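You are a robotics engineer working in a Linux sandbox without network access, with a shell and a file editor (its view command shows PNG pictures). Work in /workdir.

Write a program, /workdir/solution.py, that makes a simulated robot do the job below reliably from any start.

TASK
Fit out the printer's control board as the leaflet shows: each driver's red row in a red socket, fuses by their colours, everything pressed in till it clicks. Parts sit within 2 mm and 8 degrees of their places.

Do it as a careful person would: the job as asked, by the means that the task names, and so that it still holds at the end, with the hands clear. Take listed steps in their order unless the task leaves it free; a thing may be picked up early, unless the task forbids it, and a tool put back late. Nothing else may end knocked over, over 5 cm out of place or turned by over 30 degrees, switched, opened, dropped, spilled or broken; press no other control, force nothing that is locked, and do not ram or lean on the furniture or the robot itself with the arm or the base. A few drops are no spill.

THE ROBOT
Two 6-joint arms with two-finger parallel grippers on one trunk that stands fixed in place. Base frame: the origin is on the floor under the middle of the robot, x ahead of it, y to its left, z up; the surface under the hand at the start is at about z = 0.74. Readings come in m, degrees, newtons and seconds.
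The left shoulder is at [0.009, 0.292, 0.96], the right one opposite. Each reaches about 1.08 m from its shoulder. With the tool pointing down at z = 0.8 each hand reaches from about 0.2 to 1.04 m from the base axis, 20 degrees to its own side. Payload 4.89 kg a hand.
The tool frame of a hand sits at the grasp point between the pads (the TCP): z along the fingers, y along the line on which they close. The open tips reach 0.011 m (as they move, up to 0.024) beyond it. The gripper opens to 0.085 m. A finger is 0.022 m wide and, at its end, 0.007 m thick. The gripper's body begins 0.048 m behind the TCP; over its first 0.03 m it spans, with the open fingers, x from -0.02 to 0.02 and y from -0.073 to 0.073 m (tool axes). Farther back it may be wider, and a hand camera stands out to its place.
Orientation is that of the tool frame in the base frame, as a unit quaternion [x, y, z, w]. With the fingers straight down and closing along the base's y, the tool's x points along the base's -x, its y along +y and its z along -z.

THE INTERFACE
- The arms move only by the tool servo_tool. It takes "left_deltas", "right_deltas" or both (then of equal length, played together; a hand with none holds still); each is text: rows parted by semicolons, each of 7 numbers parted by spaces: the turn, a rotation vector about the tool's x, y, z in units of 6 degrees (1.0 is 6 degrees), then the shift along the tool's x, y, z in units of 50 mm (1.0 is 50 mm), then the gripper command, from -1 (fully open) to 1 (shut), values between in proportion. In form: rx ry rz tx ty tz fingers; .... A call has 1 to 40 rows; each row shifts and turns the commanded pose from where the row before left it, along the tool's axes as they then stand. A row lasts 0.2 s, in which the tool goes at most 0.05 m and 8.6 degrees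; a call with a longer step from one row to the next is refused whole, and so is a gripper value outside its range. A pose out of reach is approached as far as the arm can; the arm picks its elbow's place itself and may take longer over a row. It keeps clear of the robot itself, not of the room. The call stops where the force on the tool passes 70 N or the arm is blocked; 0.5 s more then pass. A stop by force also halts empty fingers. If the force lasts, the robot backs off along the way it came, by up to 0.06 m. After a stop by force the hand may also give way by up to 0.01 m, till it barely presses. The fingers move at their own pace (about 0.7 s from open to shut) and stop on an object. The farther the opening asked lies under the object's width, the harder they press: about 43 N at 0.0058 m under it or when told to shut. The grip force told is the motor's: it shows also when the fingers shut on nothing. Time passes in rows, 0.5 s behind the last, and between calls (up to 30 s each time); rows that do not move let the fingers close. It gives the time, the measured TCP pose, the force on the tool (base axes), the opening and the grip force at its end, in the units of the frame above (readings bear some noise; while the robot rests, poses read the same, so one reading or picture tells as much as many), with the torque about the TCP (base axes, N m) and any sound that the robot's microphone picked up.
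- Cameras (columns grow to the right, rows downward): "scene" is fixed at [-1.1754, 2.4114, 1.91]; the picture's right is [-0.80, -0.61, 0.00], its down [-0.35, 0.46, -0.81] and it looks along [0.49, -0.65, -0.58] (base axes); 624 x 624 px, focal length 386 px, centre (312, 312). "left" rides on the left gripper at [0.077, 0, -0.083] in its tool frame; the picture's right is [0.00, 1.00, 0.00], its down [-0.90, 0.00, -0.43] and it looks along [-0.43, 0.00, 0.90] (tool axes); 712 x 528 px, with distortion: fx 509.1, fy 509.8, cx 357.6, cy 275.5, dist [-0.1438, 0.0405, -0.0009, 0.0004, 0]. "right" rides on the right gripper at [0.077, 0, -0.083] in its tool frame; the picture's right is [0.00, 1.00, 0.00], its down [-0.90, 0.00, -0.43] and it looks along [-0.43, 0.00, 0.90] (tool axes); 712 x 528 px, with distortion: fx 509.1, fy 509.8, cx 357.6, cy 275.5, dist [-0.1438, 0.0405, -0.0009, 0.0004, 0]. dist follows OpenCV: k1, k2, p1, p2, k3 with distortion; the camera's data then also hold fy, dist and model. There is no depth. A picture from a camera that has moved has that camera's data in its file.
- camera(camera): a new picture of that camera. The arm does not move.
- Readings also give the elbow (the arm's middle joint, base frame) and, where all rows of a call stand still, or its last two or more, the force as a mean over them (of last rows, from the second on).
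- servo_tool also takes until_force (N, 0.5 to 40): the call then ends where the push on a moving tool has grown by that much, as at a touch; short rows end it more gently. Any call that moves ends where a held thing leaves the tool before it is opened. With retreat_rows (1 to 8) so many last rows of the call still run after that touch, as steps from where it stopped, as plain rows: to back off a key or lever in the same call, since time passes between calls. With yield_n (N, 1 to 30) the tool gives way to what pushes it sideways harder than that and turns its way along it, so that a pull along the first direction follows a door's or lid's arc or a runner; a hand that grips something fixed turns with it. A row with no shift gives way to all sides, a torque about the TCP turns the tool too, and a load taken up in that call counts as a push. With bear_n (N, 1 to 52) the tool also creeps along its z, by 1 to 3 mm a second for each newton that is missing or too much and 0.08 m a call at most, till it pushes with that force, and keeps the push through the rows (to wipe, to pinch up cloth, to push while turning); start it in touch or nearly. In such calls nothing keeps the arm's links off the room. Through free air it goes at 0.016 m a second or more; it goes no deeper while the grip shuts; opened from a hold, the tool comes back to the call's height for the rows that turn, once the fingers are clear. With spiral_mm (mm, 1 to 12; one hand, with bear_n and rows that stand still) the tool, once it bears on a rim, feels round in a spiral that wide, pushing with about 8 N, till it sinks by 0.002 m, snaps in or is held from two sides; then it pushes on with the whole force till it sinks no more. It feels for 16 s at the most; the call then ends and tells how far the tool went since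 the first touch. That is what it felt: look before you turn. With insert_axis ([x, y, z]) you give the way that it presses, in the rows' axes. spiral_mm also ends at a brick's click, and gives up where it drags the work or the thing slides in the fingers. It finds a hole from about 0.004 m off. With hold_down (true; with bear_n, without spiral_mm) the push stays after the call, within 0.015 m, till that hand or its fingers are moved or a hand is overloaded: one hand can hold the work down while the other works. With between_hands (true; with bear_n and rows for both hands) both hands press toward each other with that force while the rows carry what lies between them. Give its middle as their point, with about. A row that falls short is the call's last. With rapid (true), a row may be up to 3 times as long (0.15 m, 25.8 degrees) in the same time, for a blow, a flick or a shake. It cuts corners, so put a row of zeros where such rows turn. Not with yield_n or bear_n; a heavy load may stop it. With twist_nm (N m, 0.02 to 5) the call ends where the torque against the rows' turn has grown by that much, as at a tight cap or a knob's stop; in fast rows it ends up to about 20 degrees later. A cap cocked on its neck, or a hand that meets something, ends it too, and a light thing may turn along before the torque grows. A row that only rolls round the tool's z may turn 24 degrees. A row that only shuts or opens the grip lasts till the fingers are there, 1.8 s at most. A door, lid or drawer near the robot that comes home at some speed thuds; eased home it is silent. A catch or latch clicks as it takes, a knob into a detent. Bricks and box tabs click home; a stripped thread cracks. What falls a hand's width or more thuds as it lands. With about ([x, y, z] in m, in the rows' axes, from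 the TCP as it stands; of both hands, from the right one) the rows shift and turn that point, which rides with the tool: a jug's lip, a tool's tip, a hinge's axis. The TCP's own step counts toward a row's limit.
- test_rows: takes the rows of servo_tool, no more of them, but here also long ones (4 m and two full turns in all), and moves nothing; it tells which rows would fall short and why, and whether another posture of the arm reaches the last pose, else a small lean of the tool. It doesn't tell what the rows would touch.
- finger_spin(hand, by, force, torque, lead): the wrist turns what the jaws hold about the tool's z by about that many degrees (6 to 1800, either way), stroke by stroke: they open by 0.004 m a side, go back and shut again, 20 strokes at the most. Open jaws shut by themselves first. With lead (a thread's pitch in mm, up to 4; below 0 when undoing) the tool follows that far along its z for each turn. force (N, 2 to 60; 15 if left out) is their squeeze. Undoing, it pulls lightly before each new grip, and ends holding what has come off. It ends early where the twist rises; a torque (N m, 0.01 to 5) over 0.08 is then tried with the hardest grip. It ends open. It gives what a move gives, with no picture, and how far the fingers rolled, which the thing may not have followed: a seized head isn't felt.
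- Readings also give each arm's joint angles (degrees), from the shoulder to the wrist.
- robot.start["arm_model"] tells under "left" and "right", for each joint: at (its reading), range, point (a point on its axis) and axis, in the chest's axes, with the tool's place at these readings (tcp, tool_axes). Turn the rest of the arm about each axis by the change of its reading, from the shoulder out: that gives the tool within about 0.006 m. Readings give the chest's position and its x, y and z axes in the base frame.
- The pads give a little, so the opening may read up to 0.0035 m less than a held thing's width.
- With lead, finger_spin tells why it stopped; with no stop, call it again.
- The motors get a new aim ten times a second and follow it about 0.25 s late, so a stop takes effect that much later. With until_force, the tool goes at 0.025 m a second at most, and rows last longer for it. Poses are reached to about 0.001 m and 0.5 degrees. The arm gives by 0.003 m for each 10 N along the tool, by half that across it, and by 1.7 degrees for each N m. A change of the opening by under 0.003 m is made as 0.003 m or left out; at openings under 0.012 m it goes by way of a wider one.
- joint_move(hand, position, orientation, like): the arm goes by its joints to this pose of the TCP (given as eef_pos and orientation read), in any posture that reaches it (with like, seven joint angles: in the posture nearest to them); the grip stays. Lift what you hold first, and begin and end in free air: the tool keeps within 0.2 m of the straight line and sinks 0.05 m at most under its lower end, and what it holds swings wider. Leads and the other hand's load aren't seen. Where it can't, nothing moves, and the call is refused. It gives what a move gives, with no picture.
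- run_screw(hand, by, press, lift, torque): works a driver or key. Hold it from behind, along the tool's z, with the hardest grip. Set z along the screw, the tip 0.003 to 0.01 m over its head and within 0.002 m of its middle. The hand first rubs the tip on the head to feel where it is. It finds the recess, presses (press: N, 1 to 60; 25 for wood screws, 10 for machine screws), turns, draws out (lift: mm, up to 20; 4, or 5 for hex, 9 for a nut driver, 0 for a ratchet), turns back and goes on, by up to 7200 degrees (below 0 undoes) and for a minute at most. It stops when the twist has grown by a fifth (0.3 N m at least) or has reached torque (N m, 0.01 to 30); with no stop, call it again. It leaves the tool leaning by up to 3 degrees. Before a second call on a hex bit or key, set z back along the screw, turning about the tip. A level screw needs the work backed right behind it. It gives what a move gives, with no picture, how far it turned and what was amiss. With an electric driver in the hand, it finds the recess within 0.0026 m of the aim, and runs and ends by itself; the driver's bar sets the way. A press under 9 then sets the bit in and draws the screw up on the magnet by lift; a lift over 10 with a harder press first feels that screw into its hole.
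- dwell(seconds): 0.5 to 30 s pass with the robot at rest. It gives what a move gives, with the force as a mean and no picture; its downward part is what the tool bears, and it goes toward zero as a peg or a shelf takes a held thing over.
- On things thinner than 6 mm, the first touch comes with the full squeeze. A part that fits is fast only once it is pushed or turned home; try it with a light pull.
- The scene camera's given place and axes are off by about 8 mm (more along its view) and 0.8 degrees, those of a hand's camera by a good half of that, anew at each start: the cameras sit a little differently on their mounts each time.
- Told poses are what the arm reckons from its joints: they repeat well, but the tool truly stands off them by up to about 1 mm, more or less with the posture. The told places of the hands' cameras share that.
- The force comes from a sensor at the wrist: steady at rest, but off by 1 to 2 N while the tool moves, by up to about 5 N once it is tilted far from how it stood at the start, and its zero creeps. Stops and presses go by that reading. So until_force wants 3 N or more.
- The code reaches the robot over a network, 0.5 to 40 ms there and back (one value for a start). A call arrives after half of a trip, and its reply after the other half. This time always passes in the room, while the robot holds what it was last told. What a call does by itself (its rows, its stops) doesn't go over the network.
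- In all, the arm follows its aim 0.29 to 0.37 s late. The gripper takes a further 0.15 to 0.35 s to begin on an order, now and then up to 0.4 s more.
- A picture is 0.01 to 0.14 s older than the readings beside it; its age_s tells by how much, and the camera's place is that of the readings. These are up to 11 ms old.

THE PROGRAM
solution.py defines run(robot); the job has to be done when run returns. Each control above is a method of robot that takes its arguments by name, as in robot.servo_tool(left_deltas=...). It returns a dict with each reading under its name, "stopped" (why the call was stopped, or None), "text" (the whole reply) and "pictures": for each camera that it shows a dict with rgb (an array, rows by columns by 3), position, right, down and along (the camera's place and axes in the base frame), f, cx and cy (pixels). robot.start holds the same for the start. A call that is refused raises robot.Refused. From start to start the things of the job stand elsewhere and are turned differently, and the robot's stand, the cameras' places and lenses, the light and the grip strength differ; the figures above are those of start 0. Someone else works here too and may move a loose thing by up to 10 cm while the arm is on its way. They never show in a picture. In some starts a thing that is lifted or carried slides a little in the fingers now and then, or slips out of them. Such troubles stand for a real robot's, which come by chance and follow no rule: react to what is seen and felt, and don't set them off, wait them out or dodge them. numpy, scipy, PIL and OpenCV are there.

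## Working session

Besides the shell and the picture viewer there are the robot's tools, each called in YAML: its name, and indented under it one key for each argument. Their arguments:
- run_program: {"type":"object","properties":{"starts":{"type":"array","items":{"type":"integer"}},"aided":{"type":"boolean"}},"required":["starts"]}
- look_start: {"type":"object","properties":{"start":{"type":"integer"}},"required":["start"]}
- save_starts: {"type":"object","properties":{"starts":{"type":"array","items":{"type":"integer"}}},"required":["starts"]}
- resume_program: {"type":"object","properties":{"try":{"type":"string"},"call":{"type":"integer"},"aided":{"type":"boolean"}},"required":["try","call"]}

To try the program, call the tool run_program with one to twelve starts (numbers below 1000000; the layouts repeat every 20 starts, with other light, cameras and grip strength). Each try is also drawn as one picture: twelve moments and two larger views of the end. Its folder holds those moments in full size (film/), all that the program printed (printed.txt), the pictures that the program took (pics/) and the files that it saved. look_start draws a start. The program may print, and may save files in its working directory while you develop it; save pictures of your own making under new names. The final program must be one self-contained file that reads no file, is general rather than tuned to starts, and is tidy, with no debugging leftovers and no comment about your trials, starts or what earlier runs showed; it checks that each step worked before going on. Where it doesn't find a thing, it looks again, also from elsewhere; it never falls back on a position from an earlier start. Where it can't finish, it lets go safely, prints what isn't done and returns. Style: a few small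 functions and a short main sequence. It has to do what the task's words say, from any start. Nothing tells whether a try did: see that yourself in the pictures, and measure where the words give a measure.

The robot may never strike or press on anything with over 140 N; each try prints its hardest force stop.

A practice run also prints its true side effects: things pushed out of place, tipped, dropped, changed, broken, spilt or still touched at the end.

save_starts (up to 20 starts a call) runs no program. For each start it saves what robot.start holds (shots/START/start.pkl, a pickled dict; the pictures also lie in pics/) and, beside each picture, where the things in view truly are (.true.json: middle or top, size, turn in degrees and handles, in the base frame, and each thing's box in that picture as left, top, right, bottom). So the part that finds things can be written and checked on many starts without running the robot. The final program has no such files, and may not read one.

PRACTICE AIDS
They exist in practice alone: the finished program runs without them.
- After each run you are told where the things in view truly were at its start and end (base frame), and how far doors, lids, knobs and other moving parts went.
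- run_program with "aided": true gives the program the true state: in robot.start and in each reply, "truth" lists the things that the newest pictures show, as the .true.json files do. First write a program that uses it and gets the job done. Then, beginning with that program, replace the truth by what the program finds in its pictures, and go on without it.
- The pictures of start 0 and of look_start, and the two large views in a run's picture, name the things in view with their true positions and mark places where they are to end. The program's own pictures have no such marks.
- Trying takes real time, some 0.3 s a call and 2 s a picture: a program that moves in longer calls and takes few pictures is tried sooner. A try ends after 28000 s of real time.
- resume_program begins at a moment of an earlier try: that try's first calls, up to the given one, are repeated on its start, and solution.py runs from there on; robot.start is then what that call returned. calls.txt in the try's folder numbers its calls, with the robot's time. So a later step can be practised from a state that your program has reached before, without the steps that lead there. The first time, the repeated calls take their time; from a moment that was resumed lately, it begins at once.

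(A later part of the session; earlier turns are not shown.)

```bash
cd /workdir && sed -n 1131,1450p solution.py
```

```text
def locate_board(bench):
    """Find the board anew: it may have been moved."""
    for away, aside in ((0.3, 0), (0.42, 0), (0.42, 0.15), (0.42, -0.15)):
        view = bench.look_at(bench.board.middle + aside * bench.table.pose[:3, 1], away)
        if board := find_board(view, bench.board.shape):
            bench.board = board
            break
    refit_board(bench, bench.look_twice(bench.board.pose[:3, 3], 0.25))


def refit_board(bench, views):
    """Fit the board to the views. The arm errs a little in each, so each is then shifted to agree with that board."""
    board = fit(views, levelled(bench.board), (0.05, 0.05, 2, 3, 3, 0.3))
    for view in views:
        seen = fit([view], board, (0.1, 0.1, 0.3, 1.5, 1.5, 0.7), reaches=(5, 3, 2))
        view.told = board.pose @ inverse(seen.pose) @ view.told
    if edge_support(views, board) < 0.38:
        raise Trouble("the board is not where it was")
    bench.board = board


def view_board(bench):
    """Three views of the whole board, to which it is fitted."""
    centre = bench.board.pose[:3, 3]
    first = bench.look_at(centre, 0.23, lengthwise=bench.board.pose[:3, 0])
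    views = [first] + [bench.look_beside(first, centre, (side * X, side * Y)) for side in (0.31, -0.31)]
    refit_board(bench, views)
    return views


def watch_board(bench, views):
    """Keep these views of the board as it is now, to tell later what has fallen on it."""
    bench.watched = bench.board, views


def find_strays(bench, part):
    """Add the parts of that kind that have come to lie on the board since it was last watched."""
    earlier_board, earlier = bench.watched
    views = [bench.look_from(bench.board.pose[:3, 3], [(0, view.tool)]) for view in earlier]
    refit_board(bench, views)
    board = bench.board
    for view, then in zip(views, earlier):
        view.changed = changes(view, board, then, earlier_board)
    eye = views[0].camera[:3, 3]
    fitted = np.reshape([seated(board, seat)[0].middle for seat in SEATS if seat not in bench.seats], (-1, 3))
    for spot in spots(views[0], part, board.pose[2, 3] + 0.012):
        jutting = part is FAN_MOUNT and board.clearance(spot[None] - 0.02 * Z, 1) < part.radius / 2
        if jutting or board.cast(eye, unit([spot - eye]))[1].any():
            _, thing = askew(views, part, spot, [board])
            if thing and apart(thing.middle, bench.loose) and (cdist(fitted, [thing.middle]) > 8 * MM).all():
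                bench.loose.insert(0, thing)


# ---------------------------------------------------------------- planning

ROLLS = pose(), pose(rotation=turn(Z, 180))


@dataclass
class Carry:
    """One way to carry a part: the tool's pose in the part's frame, the width held, and where the part goes."""
    cost: float
    grip: np.ndarray = None
    width: float = 0.0
    goal: Thing = None
    play: float = 7 * MM

    @property
    def opening(self):
        return max(self.width + self.play, 13 * MM)


def both_ways(carry):
    return [replace(carry, grip=carry.grip @ roll) for roll in ROLLS]


def approach(tool):
    """The steepest way up along the pads."""
    return unit(Z - tool[:3, 1] * tool[2, 1])


def grips(thing, goal, seating):
    """The carries by the part's handles whose fingertips keep off what it rests on now and at the goal."""
    ups, found = [thing.pose[2, :3], goal.pose[2, :3]], []
    for rank, (closing, height, width, lowest) in enumerate(thing.shape.handles):
        if seating and lowest is None or np.abs(ups @ closing).max() > 0.45:
            continue
        centre, width = height * MM * Z, width * MM
        floors = [(up, (thing.shape.corners @ up).min() + 1.2 * MM) for up in ups]
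        floors += [(Z, (lowest + 2 * (not seating)) * MM)] if lowest else []
        tips = np.array(list(product((-0.011, 0.011), (-width / 2 - 0.011, width / 2 + 0.011), (0,))))
        for degrees in range(-24, 25, 3) if seating else range(-78, 79, 3):
            along = turn(closing, degrees) @ unit(closing * (closing @ ups[1]) - ups[1])
            tilt = angle(along, -ups[0])
            if tilt > 79:
                continue
            frame, tip = axes(along, np.cross(closing, along)), centre + 7 * MM * along
            for up, level in floors * 4:
                away = up - closing * (closing @ up)
                tip = tip + away / (away @ up) * max(level - ((tip + tips @ frame.T) @ up).min(), 0)
            x, _, z = (centre - tip) @ frame / MM
            on_pad = min(11 - abs(x), -z, 5)
            leaning = (tilt / 45) ** 2 + (degrees / (14 if seating else 45)) ** 2
            cost = 0.5 * rank + 3 * closing[2] + leaning + 0.4 * (5 - on_pad)
            if on_pad > 0.3:
                found += both_ways(Carry(cost, pose(tip - fingertip(width) * along, frame), width, goal))
    return found


def pinches(thing, goal):
    """The carries that get a part out of a tight place by whatever of it the pads can squeeze."""
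    part, up, found = thing.shape, thing.pose[2, :3], []
    closings = [*np.eye(3)[np.abs(up) < 0.65], *(heading(yaw) @ thing.pose[:3, :3] for yaw in range(0, 180, 15))]
    for closing, lean, aside, depth in product(closings, range(-60, 61, 20), range(-15, 16, 5), range(7, -9, -3)):
        along = turn(closing, lean) @ unit(closing * (closing @ up) - up)
        frame = axes(along, np.cross(closing, along))
        tip = part.middle + frame @ (aside, 0, depth) * MM
        points = (np.r_[part.corners, part.outline[0]] - tip) @ frame / MM
        bite = np.minimum(11 - np.abs(points[:, 0]), -points[:, 2])
        across = points[bite > 0, 1]
        low, high = across.min(initial=0), across.max(initial=0)
        touched = [points[(bite > 0.7) & (np.abs(points[:, 1] - side) < 0.4)][:, ::2] for side in (low, high)]
        if high - low > 4 and all(map(len, touched)):
            skew = cdist(*touched).min() / (high - low)
            cost = (lean / 30) ** 2 + (aside / 7) ** 2 + 0.3 * (7 - depth) + 10 * skew + 15 * (1 - np.abs(closing).max())
            grip = pose(tip + frame[:, 1] * (low + high) / 2 * MM - fingertip((high - low) * MM) * along, frame)
            for play, more in ((7, 0), (3.5, 2)):
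                found += both_ways(Carry(cost + more, grip, (high - low) * MM, goal, play * MM))
    return found


def hindrance(bench, tool, gap, scene):
    """A cost for having the hand there: infinite if it cannot be, 0 with plenty of room."""
    arm, hand = bench.arm, hand_at(tool, gap)
    if not (arm.reaches(tool) and arm.reaches(bench.raised(tool), 0)):
        return np.inf
    bulk = arm.bulk(tool)
    points = np.r_[hand.points, bulk]
    if (bench.table.clearance(points) < 0.7 * MM or hand.room(scene, MM) < 0.7 * MM
            or bench.board.clearance(bulk, 0.01) < 0.01):
        return np.inf
    tight = 1 - hand.at(shifted(tool, 4 * MM * Z)).room(scene, 5 * MM) / (5 * MM)
    on_plate = 1 - hand.room([Thing(RACK, shifted(bench.rack.pose, 2 * MM * Z))], 2 * MM) / (2 * MM) if bench.rack else 0
    failed = sum(distance(tool, T) < 0.03 and swivel(tool, T @ roll) < 25 for T, roll in product(bench.failures, ROLLS))
    cluttered = 6 * (bench.table.intrusion(points, 0.012) > 0) + 150 * bench.table.intrusion(points, MM)
    return (6 * tight ** 2 + cluttered + 15 * on_plate + 2 * (not arm.reaches(tool, 15 * MM))
            + 100 * max(bench.lift(points, TABLE_Z), 0) + 5 * failed)


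def best_carry(bench, thing, carries, scene, limit):
    """The cheapest of the carries, with what hinders it at both ends, if that costs less than the limit."""
    best = Carry(limit)
    for carry in sorted(carries, key=lambda carry: carry.cost):
        for end in (thing, carry.goal):
            tool = end.pose @ carry.grip
            if carry.cost < best.cost:
                carry.cost += hindrance(bench, tool, carry.opening, scene)
            hands = (hand_at(shifted(tool, back * MM * approach(tool)), carry.opening) for back in (0, 5, 10, 20))
            if carry.cost < best.cost and any(hand.room([end, *scene], MM) < 0.7 * MM for hand in hands):
                carry.cost = np.inf
        best = min(best, carry, key=lambda carry: carry.cost)
    return best if best.goal else Carry(np.inf)


def find_station(bench, scene):
    """A pose on the table near its edge, with free room around, where the hand can come in nearly level."""
    table, options, best = bench.table, [], (np.inf, None)
    level = pose((-0.016, 0, 0.02), turn(Y, -77) @ DOWN)
    for side, yaw, depth in product(np.arange(*table.ends, 0.015), range(-30, 31, 10), (68, 60, 52)):
        station = table.pose @ pose((depth * MM, side, 0), turn(Z, yaw))
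        room = min(thing.clearance(station[None, :3, 3], 0.07) for thing in scene)
        if room > 0.025 and bench.arm.reaches(station @ level, 0.01):
            failed = sum(distance(station, T) < 0.04 for T in bench.failures)
            options.append((40 * (0.07 - room) + abs(yaw) / 30 + 5 * abs(side) + (68 - depth) / 10 + 2 * failed, station))
    for cost, station in sorted(options, key=lambda option: option[0]):
        if cost < best[0]:
            tools = [shifted(station @ level, slack * table.pose[:3, 0]) for slack in (0, 2 * MM)]
            cost += max(hindrance(bench, tool, 0.03, scene) for tool in tools)
            best = min(best, (cost, station), key=lambda option: option[0])
    if best[1] is None:
        raise Trouble("there is no free place near the table's edge")
    return best[1]


def plan_drag(bench, thing):
    """The shut hand's pose with its fingertips on top of the part, and the shift that gives the part most room.

    A lying driver would only rock if it were drawn across its top edge.
    """
    table, scene = bench.table, bench.scene(thing)

    def room(shift):
        moved = thing.at(shifted(thing.pose, shift))
        beyond = np.maximum(table.under_leaflet(moved.points), table.overhang(moved.points)).max()
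        return min(moved.room(scene, 0.03), -beyond) - 0.1 * np.linalg.norm(moved.middle - bench.arm.base)

    ways = [heading(yaw) for yaw in range(0, 360, 15)]
    ways = [way for way in ways if thing.shape is not DRIVER or abs(way @ thing.pose[:3, 2]) < 0.15]
    shift = 40 * MM * max(ways, key=lambda way: sum(room(far * MM * way) for far in (4, 10, 20, 40)))
    front, options = max(thing.corners, key=shift.dot), []
    for share, lean, yaw in product((0, 0.5, 1), range(-60, 61, 10), range(0, 360, 15)):
        x, y, _ = (1 - share) * thing.middle + share * front
        tool = pose((x, y, thing.corners[:, 2].max()), turn(Z, yaw) @ turn(Y, lean) @ DOWN)
        tool = tool @ pose((0.011 * np.sign(lean), 0, -fingertip(0)))
        hindered = sum(hindrance(bench, shifted(tool, end), 0, scene) for end in (0, shift))
        options.append((10 * share + abs(lean) / 5 + hindered, tool))
    cost, tool = min(options, key=lambda option: option[0])
    if cost == np.inf:
        raise Trouble("there is no way to get at it")
    return tool, shift


def seated(board, seat):
    """The seat's part in each way that it may sit on the board."""
    thing = Thing(seat.part, board.pose @ pose(np.array(seat.place) * MM))
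    return [thing] if seat.part.keyed else [thing, thing.reversed]


def plan(bench, thing, seat, regrasp=5):
    """The next carry on the cheapest way to the seat, by way of up to two stops, and whether it is the last.

    The carry has no goal if there is no way to take hold of the part.
    """
    scene = bench.scene(thing)

    def onward(start, ends, best, ways=grips):
        for rest_of_way, end in sorted(ends, key=lambda pair: pair[0]):
            if rest_of_way < best.cost:
                carry = best_carry(bench, start, ways(start, end, rest_of_way == 0), scene, best.cost - rest_of_way)
                best = min(best, replace(carry, cost=carry.cost + rest_of_way), key=lambda carry: carry.cost)
        return best

    ends = seats = [(0, goal) for goal in seated(bench.board, seat)]
    best = onward(thing, seats, Carry(np.inf))
    if best.cost > 2 * regrasp and thing.shape is not FAN_MOUNT:
        station = find_station(bench, scene)
        places = [station @ pose(rotation=turn(Z, yaw)) for yaw in range(0, 360, 90)]
        stops = [thing.at(place @ rest) for rest in thing.shape.rests for place in places]
        for _ in range(2):
            ends = [(onward(stop, ends, Carry(best.cost - regrasp)), stop) for stop in stops]
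            ends = [(carry.cost + regrasp, stop) for carry, stop in ends if carry.goal]
            best = onward(thing, ends, best)
        foot = np.r_[thing.middle[:2], thing.corners[:, 2].min() - MM]
        if np.linalg.norm(station[:3, 3] - foot) > 0.03:
            anyhow = [(6 * regrasp, thing.at(place @ shifted(thing.pose, -foot))) for place in places]
            best = onward(thing, anyhow, best, lambda start, end, _: pinches(start, end))
    return best, any(best.goal is goal for _, goal in seats)


# ---------------------------------------------------------------- handling

def grounded(thing):
    return thing.at(shifted(thing.pose, (TABLE_Z - thing.corners[:, 2].min()) * Z))


def recognise(bench, views, thing):
    """The loose part as two close views of its place show it, or None."""
    part, scene = thing.shape, [bench.board, *bench.loose]
    bench.table.blank_floor(views)
    near = [spot for spot in spots(views[0], part, thing.middle[2]) if np.linalg.norm(spot - thing.middle) < 0.04]
    spot = min(near, key=lambda spot: np.linalg.norm(spot - thing.middle), default=thing.middle)
    score, seen = settle(views, resting(views[0], part, spot, scene), (0.3, 0.3, 15, 4, 4, 1.5), scene, (5, 3, 2))
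    if seen and grounded(seen).room(bench.loose, MM):
        seen = grounded(seen)
    if near and score < 0.7:
        score, seen = max((score + 0.2, seen), askew(views, part, spot, scene), key=lambda pair: pair[0])
    return seen and max(seen, grounded(seen), key=lambda thing: thing.middle[2])


def inspect(bench, thing):
    """The loose part on the table, looked at closely from above and, if need be, from aside. None if it is not there."""
    bench.loose, views = [other for other in bench.loose if other is not thing], []
    for _ in range(2):
        views = bench.look_twice(thing.middle, 0.2, views[:1])
        if seen := recognise(bench, views, thing):
            bench.loose.insert(0, seen)
            return seen
    bench.failures.append(pose(thing.middle))
    return None


def lower(arm, target, force=4, way=Z):
    """Go down to the target, at last slowly and along that way, till something is touched. Tells the height left."""
    far, near = (shifted(target, min(gap * MM, (arm.aim - target)[2, 3]) * way) for gap in (20, 8))
    path = arm.between(arm.aim, far, 5 * MM) + arm.between(far, near, 5 * MM) + arm.between(near, target, MM)
    arm.play(path, until_force=force)
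    return (arm.tool - target)[2, 3]


def rise(bench):
    """Go straight up to the travelling height, slowly at first."""
    arm = bench.arm
    clear = shifted(arm.aim, 0.012 * Z)
    arm.play(arm.between(arm.aim, clear, 4 * MM) + arm.between(clear, bench.raised(clear), 0.015))


def take(bench, thing, carry):
    """Close the fingers on the part and lift it. For a thin one they first go down till they touch the table."""
    arm, tool = bench.arm, thing.pose @ carry.grip
    arm.opening = carry.opening
    bench.travel(shifted(tool, 0.02 * approach(tool)))
    bench.failures.append(tool)
    idle, deeper = arm.force, 3.5 * MM * (thing.corners[:, 2].max() < TABLE_Z + 7 * MM)
    if lower(arm, shifted(tool, -deeper * approach(tool)), way=approach(tool)) > 3.5 * MM + deeper:
        raise Trouble("the fingers met something above it")
    arm.jaws(0)
    if arm.gap > carry.width + 2.5 * MM:
        let_go(bench, carry.opening)
        raise Trouble("what the fingers hold is too wide")
    bench.loose.remove(thing)
    miss = (inverse(arm.tool) @ tool)[:3, 3] * (1, 0, 1)
    arm.held, bench.way_back = thing.at(shifted(inverse(carry.grip), miss)), replace(carry, goal=thing)
    arm.check_grip()
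    start = arm.aim
    arm.move(shifted(start, 6 * MM * Z), 3 * MM)
    if (idle - arm.force)[2] > 4:
        arm.move(start, 3 * MM)
        let_go(bench, carry.opening)
        raise Trouble("it does not come free")
```

```bash
cd /workdir && sed -n 1451,1751p solution.py
```

```text
    rise(bench)
    bench.failures.pop()


def let_go(bench, opening):
    bench.arm.held = None
    bench.arm.jaws(opening)
    rise(bench)


def set_down(bench, carry, leeway=12 * MM):
    """Put the held part down at the carry's goal, if it gets within the leeway of it."""
    tool = carry.goal.pose @ inverse(bench.arm.held.pose)
    bench.travel(tool)
    if lower(bench.arm, shifted(tool, -3 * MM * Z)) > leeway:
        bench.failures.append(pose(carry.goal.middle))
        raise Trouble("something is in the way on the table")
    let_go(bench, carry.opening)
    bench.loose.insert(0, carry.goal)


def drag(bench, thing):
    """Draw a part out of a corner with the shut fingers lightly on top of it."""
    arm, (tool, shift) = bench.arm, plan_drag(bench, thing)
    arm.jaws(0)
    bench.travel(tool)
    if lower(arm, shifted(tool, -6 * MM * Z)) < 0.01:
        pressing = shifted(arm.aim, -1.5 * MM * Z)
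        arm.play([pressing] + arm.between(pressing, shifted(pressing, shift), 3 * MM), until_force=15)
    rise(bench)


def slid(view, held, scene, frame):
    """The held part, moved if the picture clearly shows that it has slid or pivoted between the pads."""
    def score(thing):
        return likeness([view], thing, scene) + 0.1 * (thing is held) - swivel(thing.pose, held.pose) / 50

    guesses = [held.at(nudged(held.pose, np.r_[np.radians(pivot) * frame[:, 1], shift * MM * frame[:, 0]], held.middle))
               for pivot in range(-20, 21, 5) for shift in np.arange(-6, 6.1, 1.5)]
    guesses.sort(key=lambda guess: swivel(guess.pose, held.pose) * 5 - colour_support([view], guess, scene))
    guesses = [held.at(shifted(held.pose, side * MM * frame[:, 1])) for side in (-1, 0, 1)] + guesses[:12]
    fits = [fit([view], guess, (0.2, 0.3, 0.3, 1.5, 0.6, 0.1), scene, (5, 3, 2), frame) for guess in guesses]
    return max([held] + fits, key=score)


def sight(bench, carry):
    """Correct the held part's pose in the fingers, and the board's pose, from a new picture.

    One picture tells little about the part's distance, so that stays as it was.
    """
    view, board = bench.arm.look(), levelled(bench.board)
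    gripped = bench.arm.held.at(view.tool @ bench.arm.held.pose)
    line = axes(gripped.middle - view.camera[:3, 3], view.tool[:3, 0])
    held = fit([view], gripped, (0.2, 0.2, 0.3, 0.5, 0.3, 0.1), [board], frame=line)
    if edge_support([view], held, [board]) < 0.55:
        held = slid(view, held, [board], line)
    board = fit([view], board, (0.1, 0.1, 0.5, 1.5, 1.5, 0.7), [held])
    if edge_support([view], board, [held]) < 0.3:
        raise Trouble("the board is not where it was")
    bench.arm.held, bench.board = held.at(inverse(view.tool) @ held.pose), board
    if edge_support([view], held, [board]) < 0.22 or swivel(bench.arm.held.pose, inverse(carry.grip)) > 12:
        raise Trouble("it has shifted in the fingers")
    if held.shape.keyed and likeness([view], held.reversed, [board]) > likeness([view], held, [board]) + 0.02:
        raise Trouble("it is the wrong way round")


def steer(arm, target, tolerance):
    """Hop till the held part stands right over its place: the arm ignores steps under a millimetre."""
    aim, corners = target, arm.held.corners
    for _ in range(6):
        arm.play(arm.between(arm.aim, shifted(aim, 3 * MM * Z), 4 * MM) + [aim])
        error = np.linalg.norm((apply(target, corners) - apply(arm.tool, corners))[:, :2], axis=1).max()
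        if error < tolerance:
            break
        aim = nudged(arm.aim, 0.7 * step_to(target, arm.tool, target[:3, 3]), target[:3, 3])


def feel(arm, above, tolerance):
    """Bring the held part straight down from that pose till it touches."""
    steer(arm, above, tolerance)
    lower(arm, shifted(arm.aim, -12 * MM * Z), 5)


def correct_distance(arm, height):
    """The held part stands on a rim that it seemed to be this high above: correct that along the line of sight."""
    line = arm.held.middle - arm.lens[:3, 3]
    if abs(height) < 4.5 * MM:
        arm.held = arm.held.at(shifted(arm.held.pose, -height * line / (line @ arm.tool[2, :3])))


def press(arm, mouth=np.inf):
    """Push down ever harder till it clicks, slips aside, or won't get below the mouth's height. Tells if it clicked.

    The bending arm would push sideways too, so it gives way to that.
    """
    start, idle = arm.tool, arm.force
    with suppress(Trouble):
        for force in (8, 16, 24, 32, 40, 46, 52, 52):
            arm.bear(force, (arm.force - idle) * 0.25 * MM)
            aside = np.linalg.norm((arm.tool - start)[:2, 3])
            if arm.clicked or aside > 3 * MM or force >= 24 and arm.tool[2, 3] > mouth:
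                break
        if arm.clicked:
            arm.bear(max(force, 16))
        arm.bear(2, (arm.tool - arm.aim)[:3, 3])
    return arm.clicked


def press_on_top(bench, thing):
    """Press a part that sticks in its socket with the shut fingers, till it clicks."""
    arm, top = bench.arm, apply(thing.pose, thing.shape.high[:, 2].max() * Z)
    frames = [turn(Z, yaw) @ turn(Y, -lean) @ DOWN for lean in (0, 8, 16, 24) for yaw in range(0, 360, 15)]
    tool = min((pose(top - fingertip(0) * frame[:, 2], frame) for frame in frames),
               key=lambda tool: angle(tool[:3, 2], -Z) + hindrance(bench, shifted(tool, 2 * MM * Z), 0, [bench.board]))
    arm.jaws(0)
    bench.travel(tool)
    bench.failures.append(pose(thing.middle))
    arm.clicked = False
    lower(arm, shifted(tool, -3 * MM * Z))
    if not press(arm):
        raise Trouble("it does not click")
    rise(bench)


def insert(bench, seat, carry):
    """Lead the held part into its seat and press it till it clicks. Gives the part.

    A touch on the rim first tells how far down the part hangs. One that sticks is left there, not pulled out.
    """
    arm, home = bench.arm, inverse(bench.board.pose) @ carry.goal.pose

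    def over(height, aside=(0, 0, 0)):
        shift = bench.board.pose[:3, :3] @ (aside + (seat.depth + height) * Z) * MM
        return shifted(bench.board.pose @ home, shift) @ inverse(arm.held.pose)

    def height():
        return (arm.tool - over(0))[2, 3]

    bench.travel(over(0))
    sight(bench, carry)
    lower(arm, over(9))
    for attempt, aside in enumerate((0 * X, 0 * X, 0.8 * X, -0.8 * X, 0.8 * Y, -0.8 * Y)):
        sight(bench, carry)
        feel(arm, over(3.5, seat.rim), 0.9 * MM)
        correct_distance(arm, max(height(), 0) if attempt else height())
        arm.move(over(9), 4 * MM)
        sight(bench, carry)
        arm.clicked, mouth = False, over(-1)[2, 3]
        feel(arm, over(3.5, aside), 0.45 * MM)
        if height() > MM:
            correct_distance(arm, height())
        elif press(arm, mouth) or arm.tool[2, 3] < mouth or not arm.held:
            let_go(bench, carry.opening)
            if not arm.clicked:
                raise Trouble("it has not clicked")
            return carry.goal
        arm.move(over(9), 4 * MM)
    raise Trouble("it does not go in")


def with_part(board, thing):
    """The board with a seated part as a piece of it."""
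    ranges = apply(inverse(board.pose) @ thing.pose, np.stack([thing.shape.low, thing.shape.high], 1)) / MM
    return Thing(Shape(board.shape.boxes + [(box[0], *new.T) for box, new in zip(thing.shape.boxes, ranges)]), board.pose)


# ---------------------------------------------------------------- the job

def empty_hand(bench):
    """Lift the hand, and put what it holds back where it was taken from."""
    rise(bench)
    if bench.arm.held:
        set_down(bench, bench.way_back, np.inf)


def take_stock(bench, part, mishaps):
    """Look everything over again, each time from a little elsewhere."""
    empty_hand(bench)
    locate_board(bench)
    survey(bench, 0.06 * (mishaps % 3 - 1), 0.06 * (mishaps > 1))
    if bench.watched and np.abs(bench.watched[0].corners - bench.board.corners).max() < 0.015:
        find_strays(bench, part)
    else:
        bench.watched = None


def troubles(bench, thing):
    return sum(np.linalg.norm(T[:3, 3] - thing.middle) < 0.03 for T in bench.failures)


def next_thing(bench, part):
    """A loose part of that kind: one that has fallen on the board, else an easy one that lies in the way.

    Where more are seen than there can be, those that have given trouble are doubted.
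    """
    def fallen(thing):
        return thing.middle[2] > bench.board.pose[2, 3]

    def rank(thing):
        depth = apply(inverse(bench.table.pose), thing.middle)[0]
        return troubles(bench, thing) - fallen(thing) * (1.5 if too_many else 100), max(depth, 0.08)

    things = [thing for thing in bench.loose if thing.shape is part]
    too_many = len(things) > sum(seat.part is part for seat in bench.seats)
    things.sort(key=rank)
    hints = [hint for hint in bench.hints if hint.shape is part and not troubles(bench, hint)]
    for thing in things[:1] + (hints[:4] if all(troubles(bench, thing) for thing in things) else []):
        if seen := thing if fallen(thing) else inspect(bench, thing):
            return seen
    raise Trouble("it is not to be seen")


def nearest_way(bench, seat, thing):
    return min(seated(bench.board, seat), key=lambda goal: swivel(goal.pose, thing.pose))


def advance(bench, seat):
    """Take a part one step nearer to the seat. Gives the part once it is home."""
    thing = next_thing(bench, seat.part)
    offset = inverse(nearest_way(bench, seat, thing).pose) @ thing.pose
    in_socket = (np.hypot(*offset[:2, 3]) < 1.6 * MM and offset[2, 3] < (seat.depth + 1) * MM
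                 and swivel(offset, pose()) < 9)
    if in_socket and troubles(bench, thing) < 2:
        press_on_top(bench, thing)
    elif not in_socket or offset[2, 3] > 0.7 * MM:
        carry, last = plan(bench, thing, seat)
        if not carry.goal:
            drag(bench, thing)
            raise Trouble("there was no way to take hold of it where it lay")
        take(bench, thing, carry)
        return insert(bench, seat, carry) if last else set_down(bench, carry)
    bench.loose.remove(thing)
    return thing


def confirm(bench, seat, thing):
    """Count the clicked part as a piece of the board from now on, unless new pictures show its seat empty."""
    bare, thing = bench.board, nearest_way(bench, seat, thing)
    bench.board = with_part(bare, thing)
    try:
        views = view_board(bench)
    except Trouble:
        bench.watched = None
        return
    thing, bare = thing.at(bench.board.pose @ inverse(bare.pose) @ thing.pose), bare.at(bench.board.pose)
    seen = fit(views, thing, (1, 1, 1, 0.5, 0.5, 2), [bare], (4, 3, 2))
    if likeness(views, seen, [bare]) < 0.33:
        bench.board = bare
        raise Trouble("it is not in its seat")
    watch_board(bench, views)


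def fit_part(bench, seat):
    """Bring a part to the seat, step by step, and take stock anew after each mishap."""
    bench.failures = [T for T in bench.failures if any(distance(T, thing.pose) < 0.03 for thing in bench.loose)]
    mishaps, stale = 0, False
    for _ in range(30):
        try:
            if stale:
                take_stock(bench, seat.part, mishaps)
                stale = False
            if not bench.watched:
                watch_board(bench, view_board(bench))
            if thing := advance(bench, seat):
                return confirm(bench, seat, thing)
        except Trouble as trouble:
            print(f"{seat.part.name}: {trouble}")
            mishaps, stale = mishaps + 1, True
            if mishaps == 9:
                break
    raise Trouble(f"the {seat.part.name} could not be fitted")


def insist(step, *arguments):
    """Do a step, in up to three attempts."""
    for _ in range(2):
        with suppress(Trouble):
            return step(*arguments)
    return step(*arguments)


def fit_all(bench):
    """Fill the seats in their order. However that ends, the hand ends empty and clear."""
    try:
        while bench.seats:
            fit_part(bench, bench.seats[0])
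            bench.seats.pop(0)
    finally:
        insist(empty_hand, bench)


def run(robot):
    seats = list(SEATS)
    try:
        bench = choose_arm(robot, seats)
        for step in (find_table, calibrate, survey):
            insist(step, bench)
        fit_all(bench)
        print("All parts have clicked into their seats.")
    except Exception as trouble:
        print(f"Stopped: {trouble}. Not fitted: {', '.join(seat.part.name for seat in seats)}.")
```

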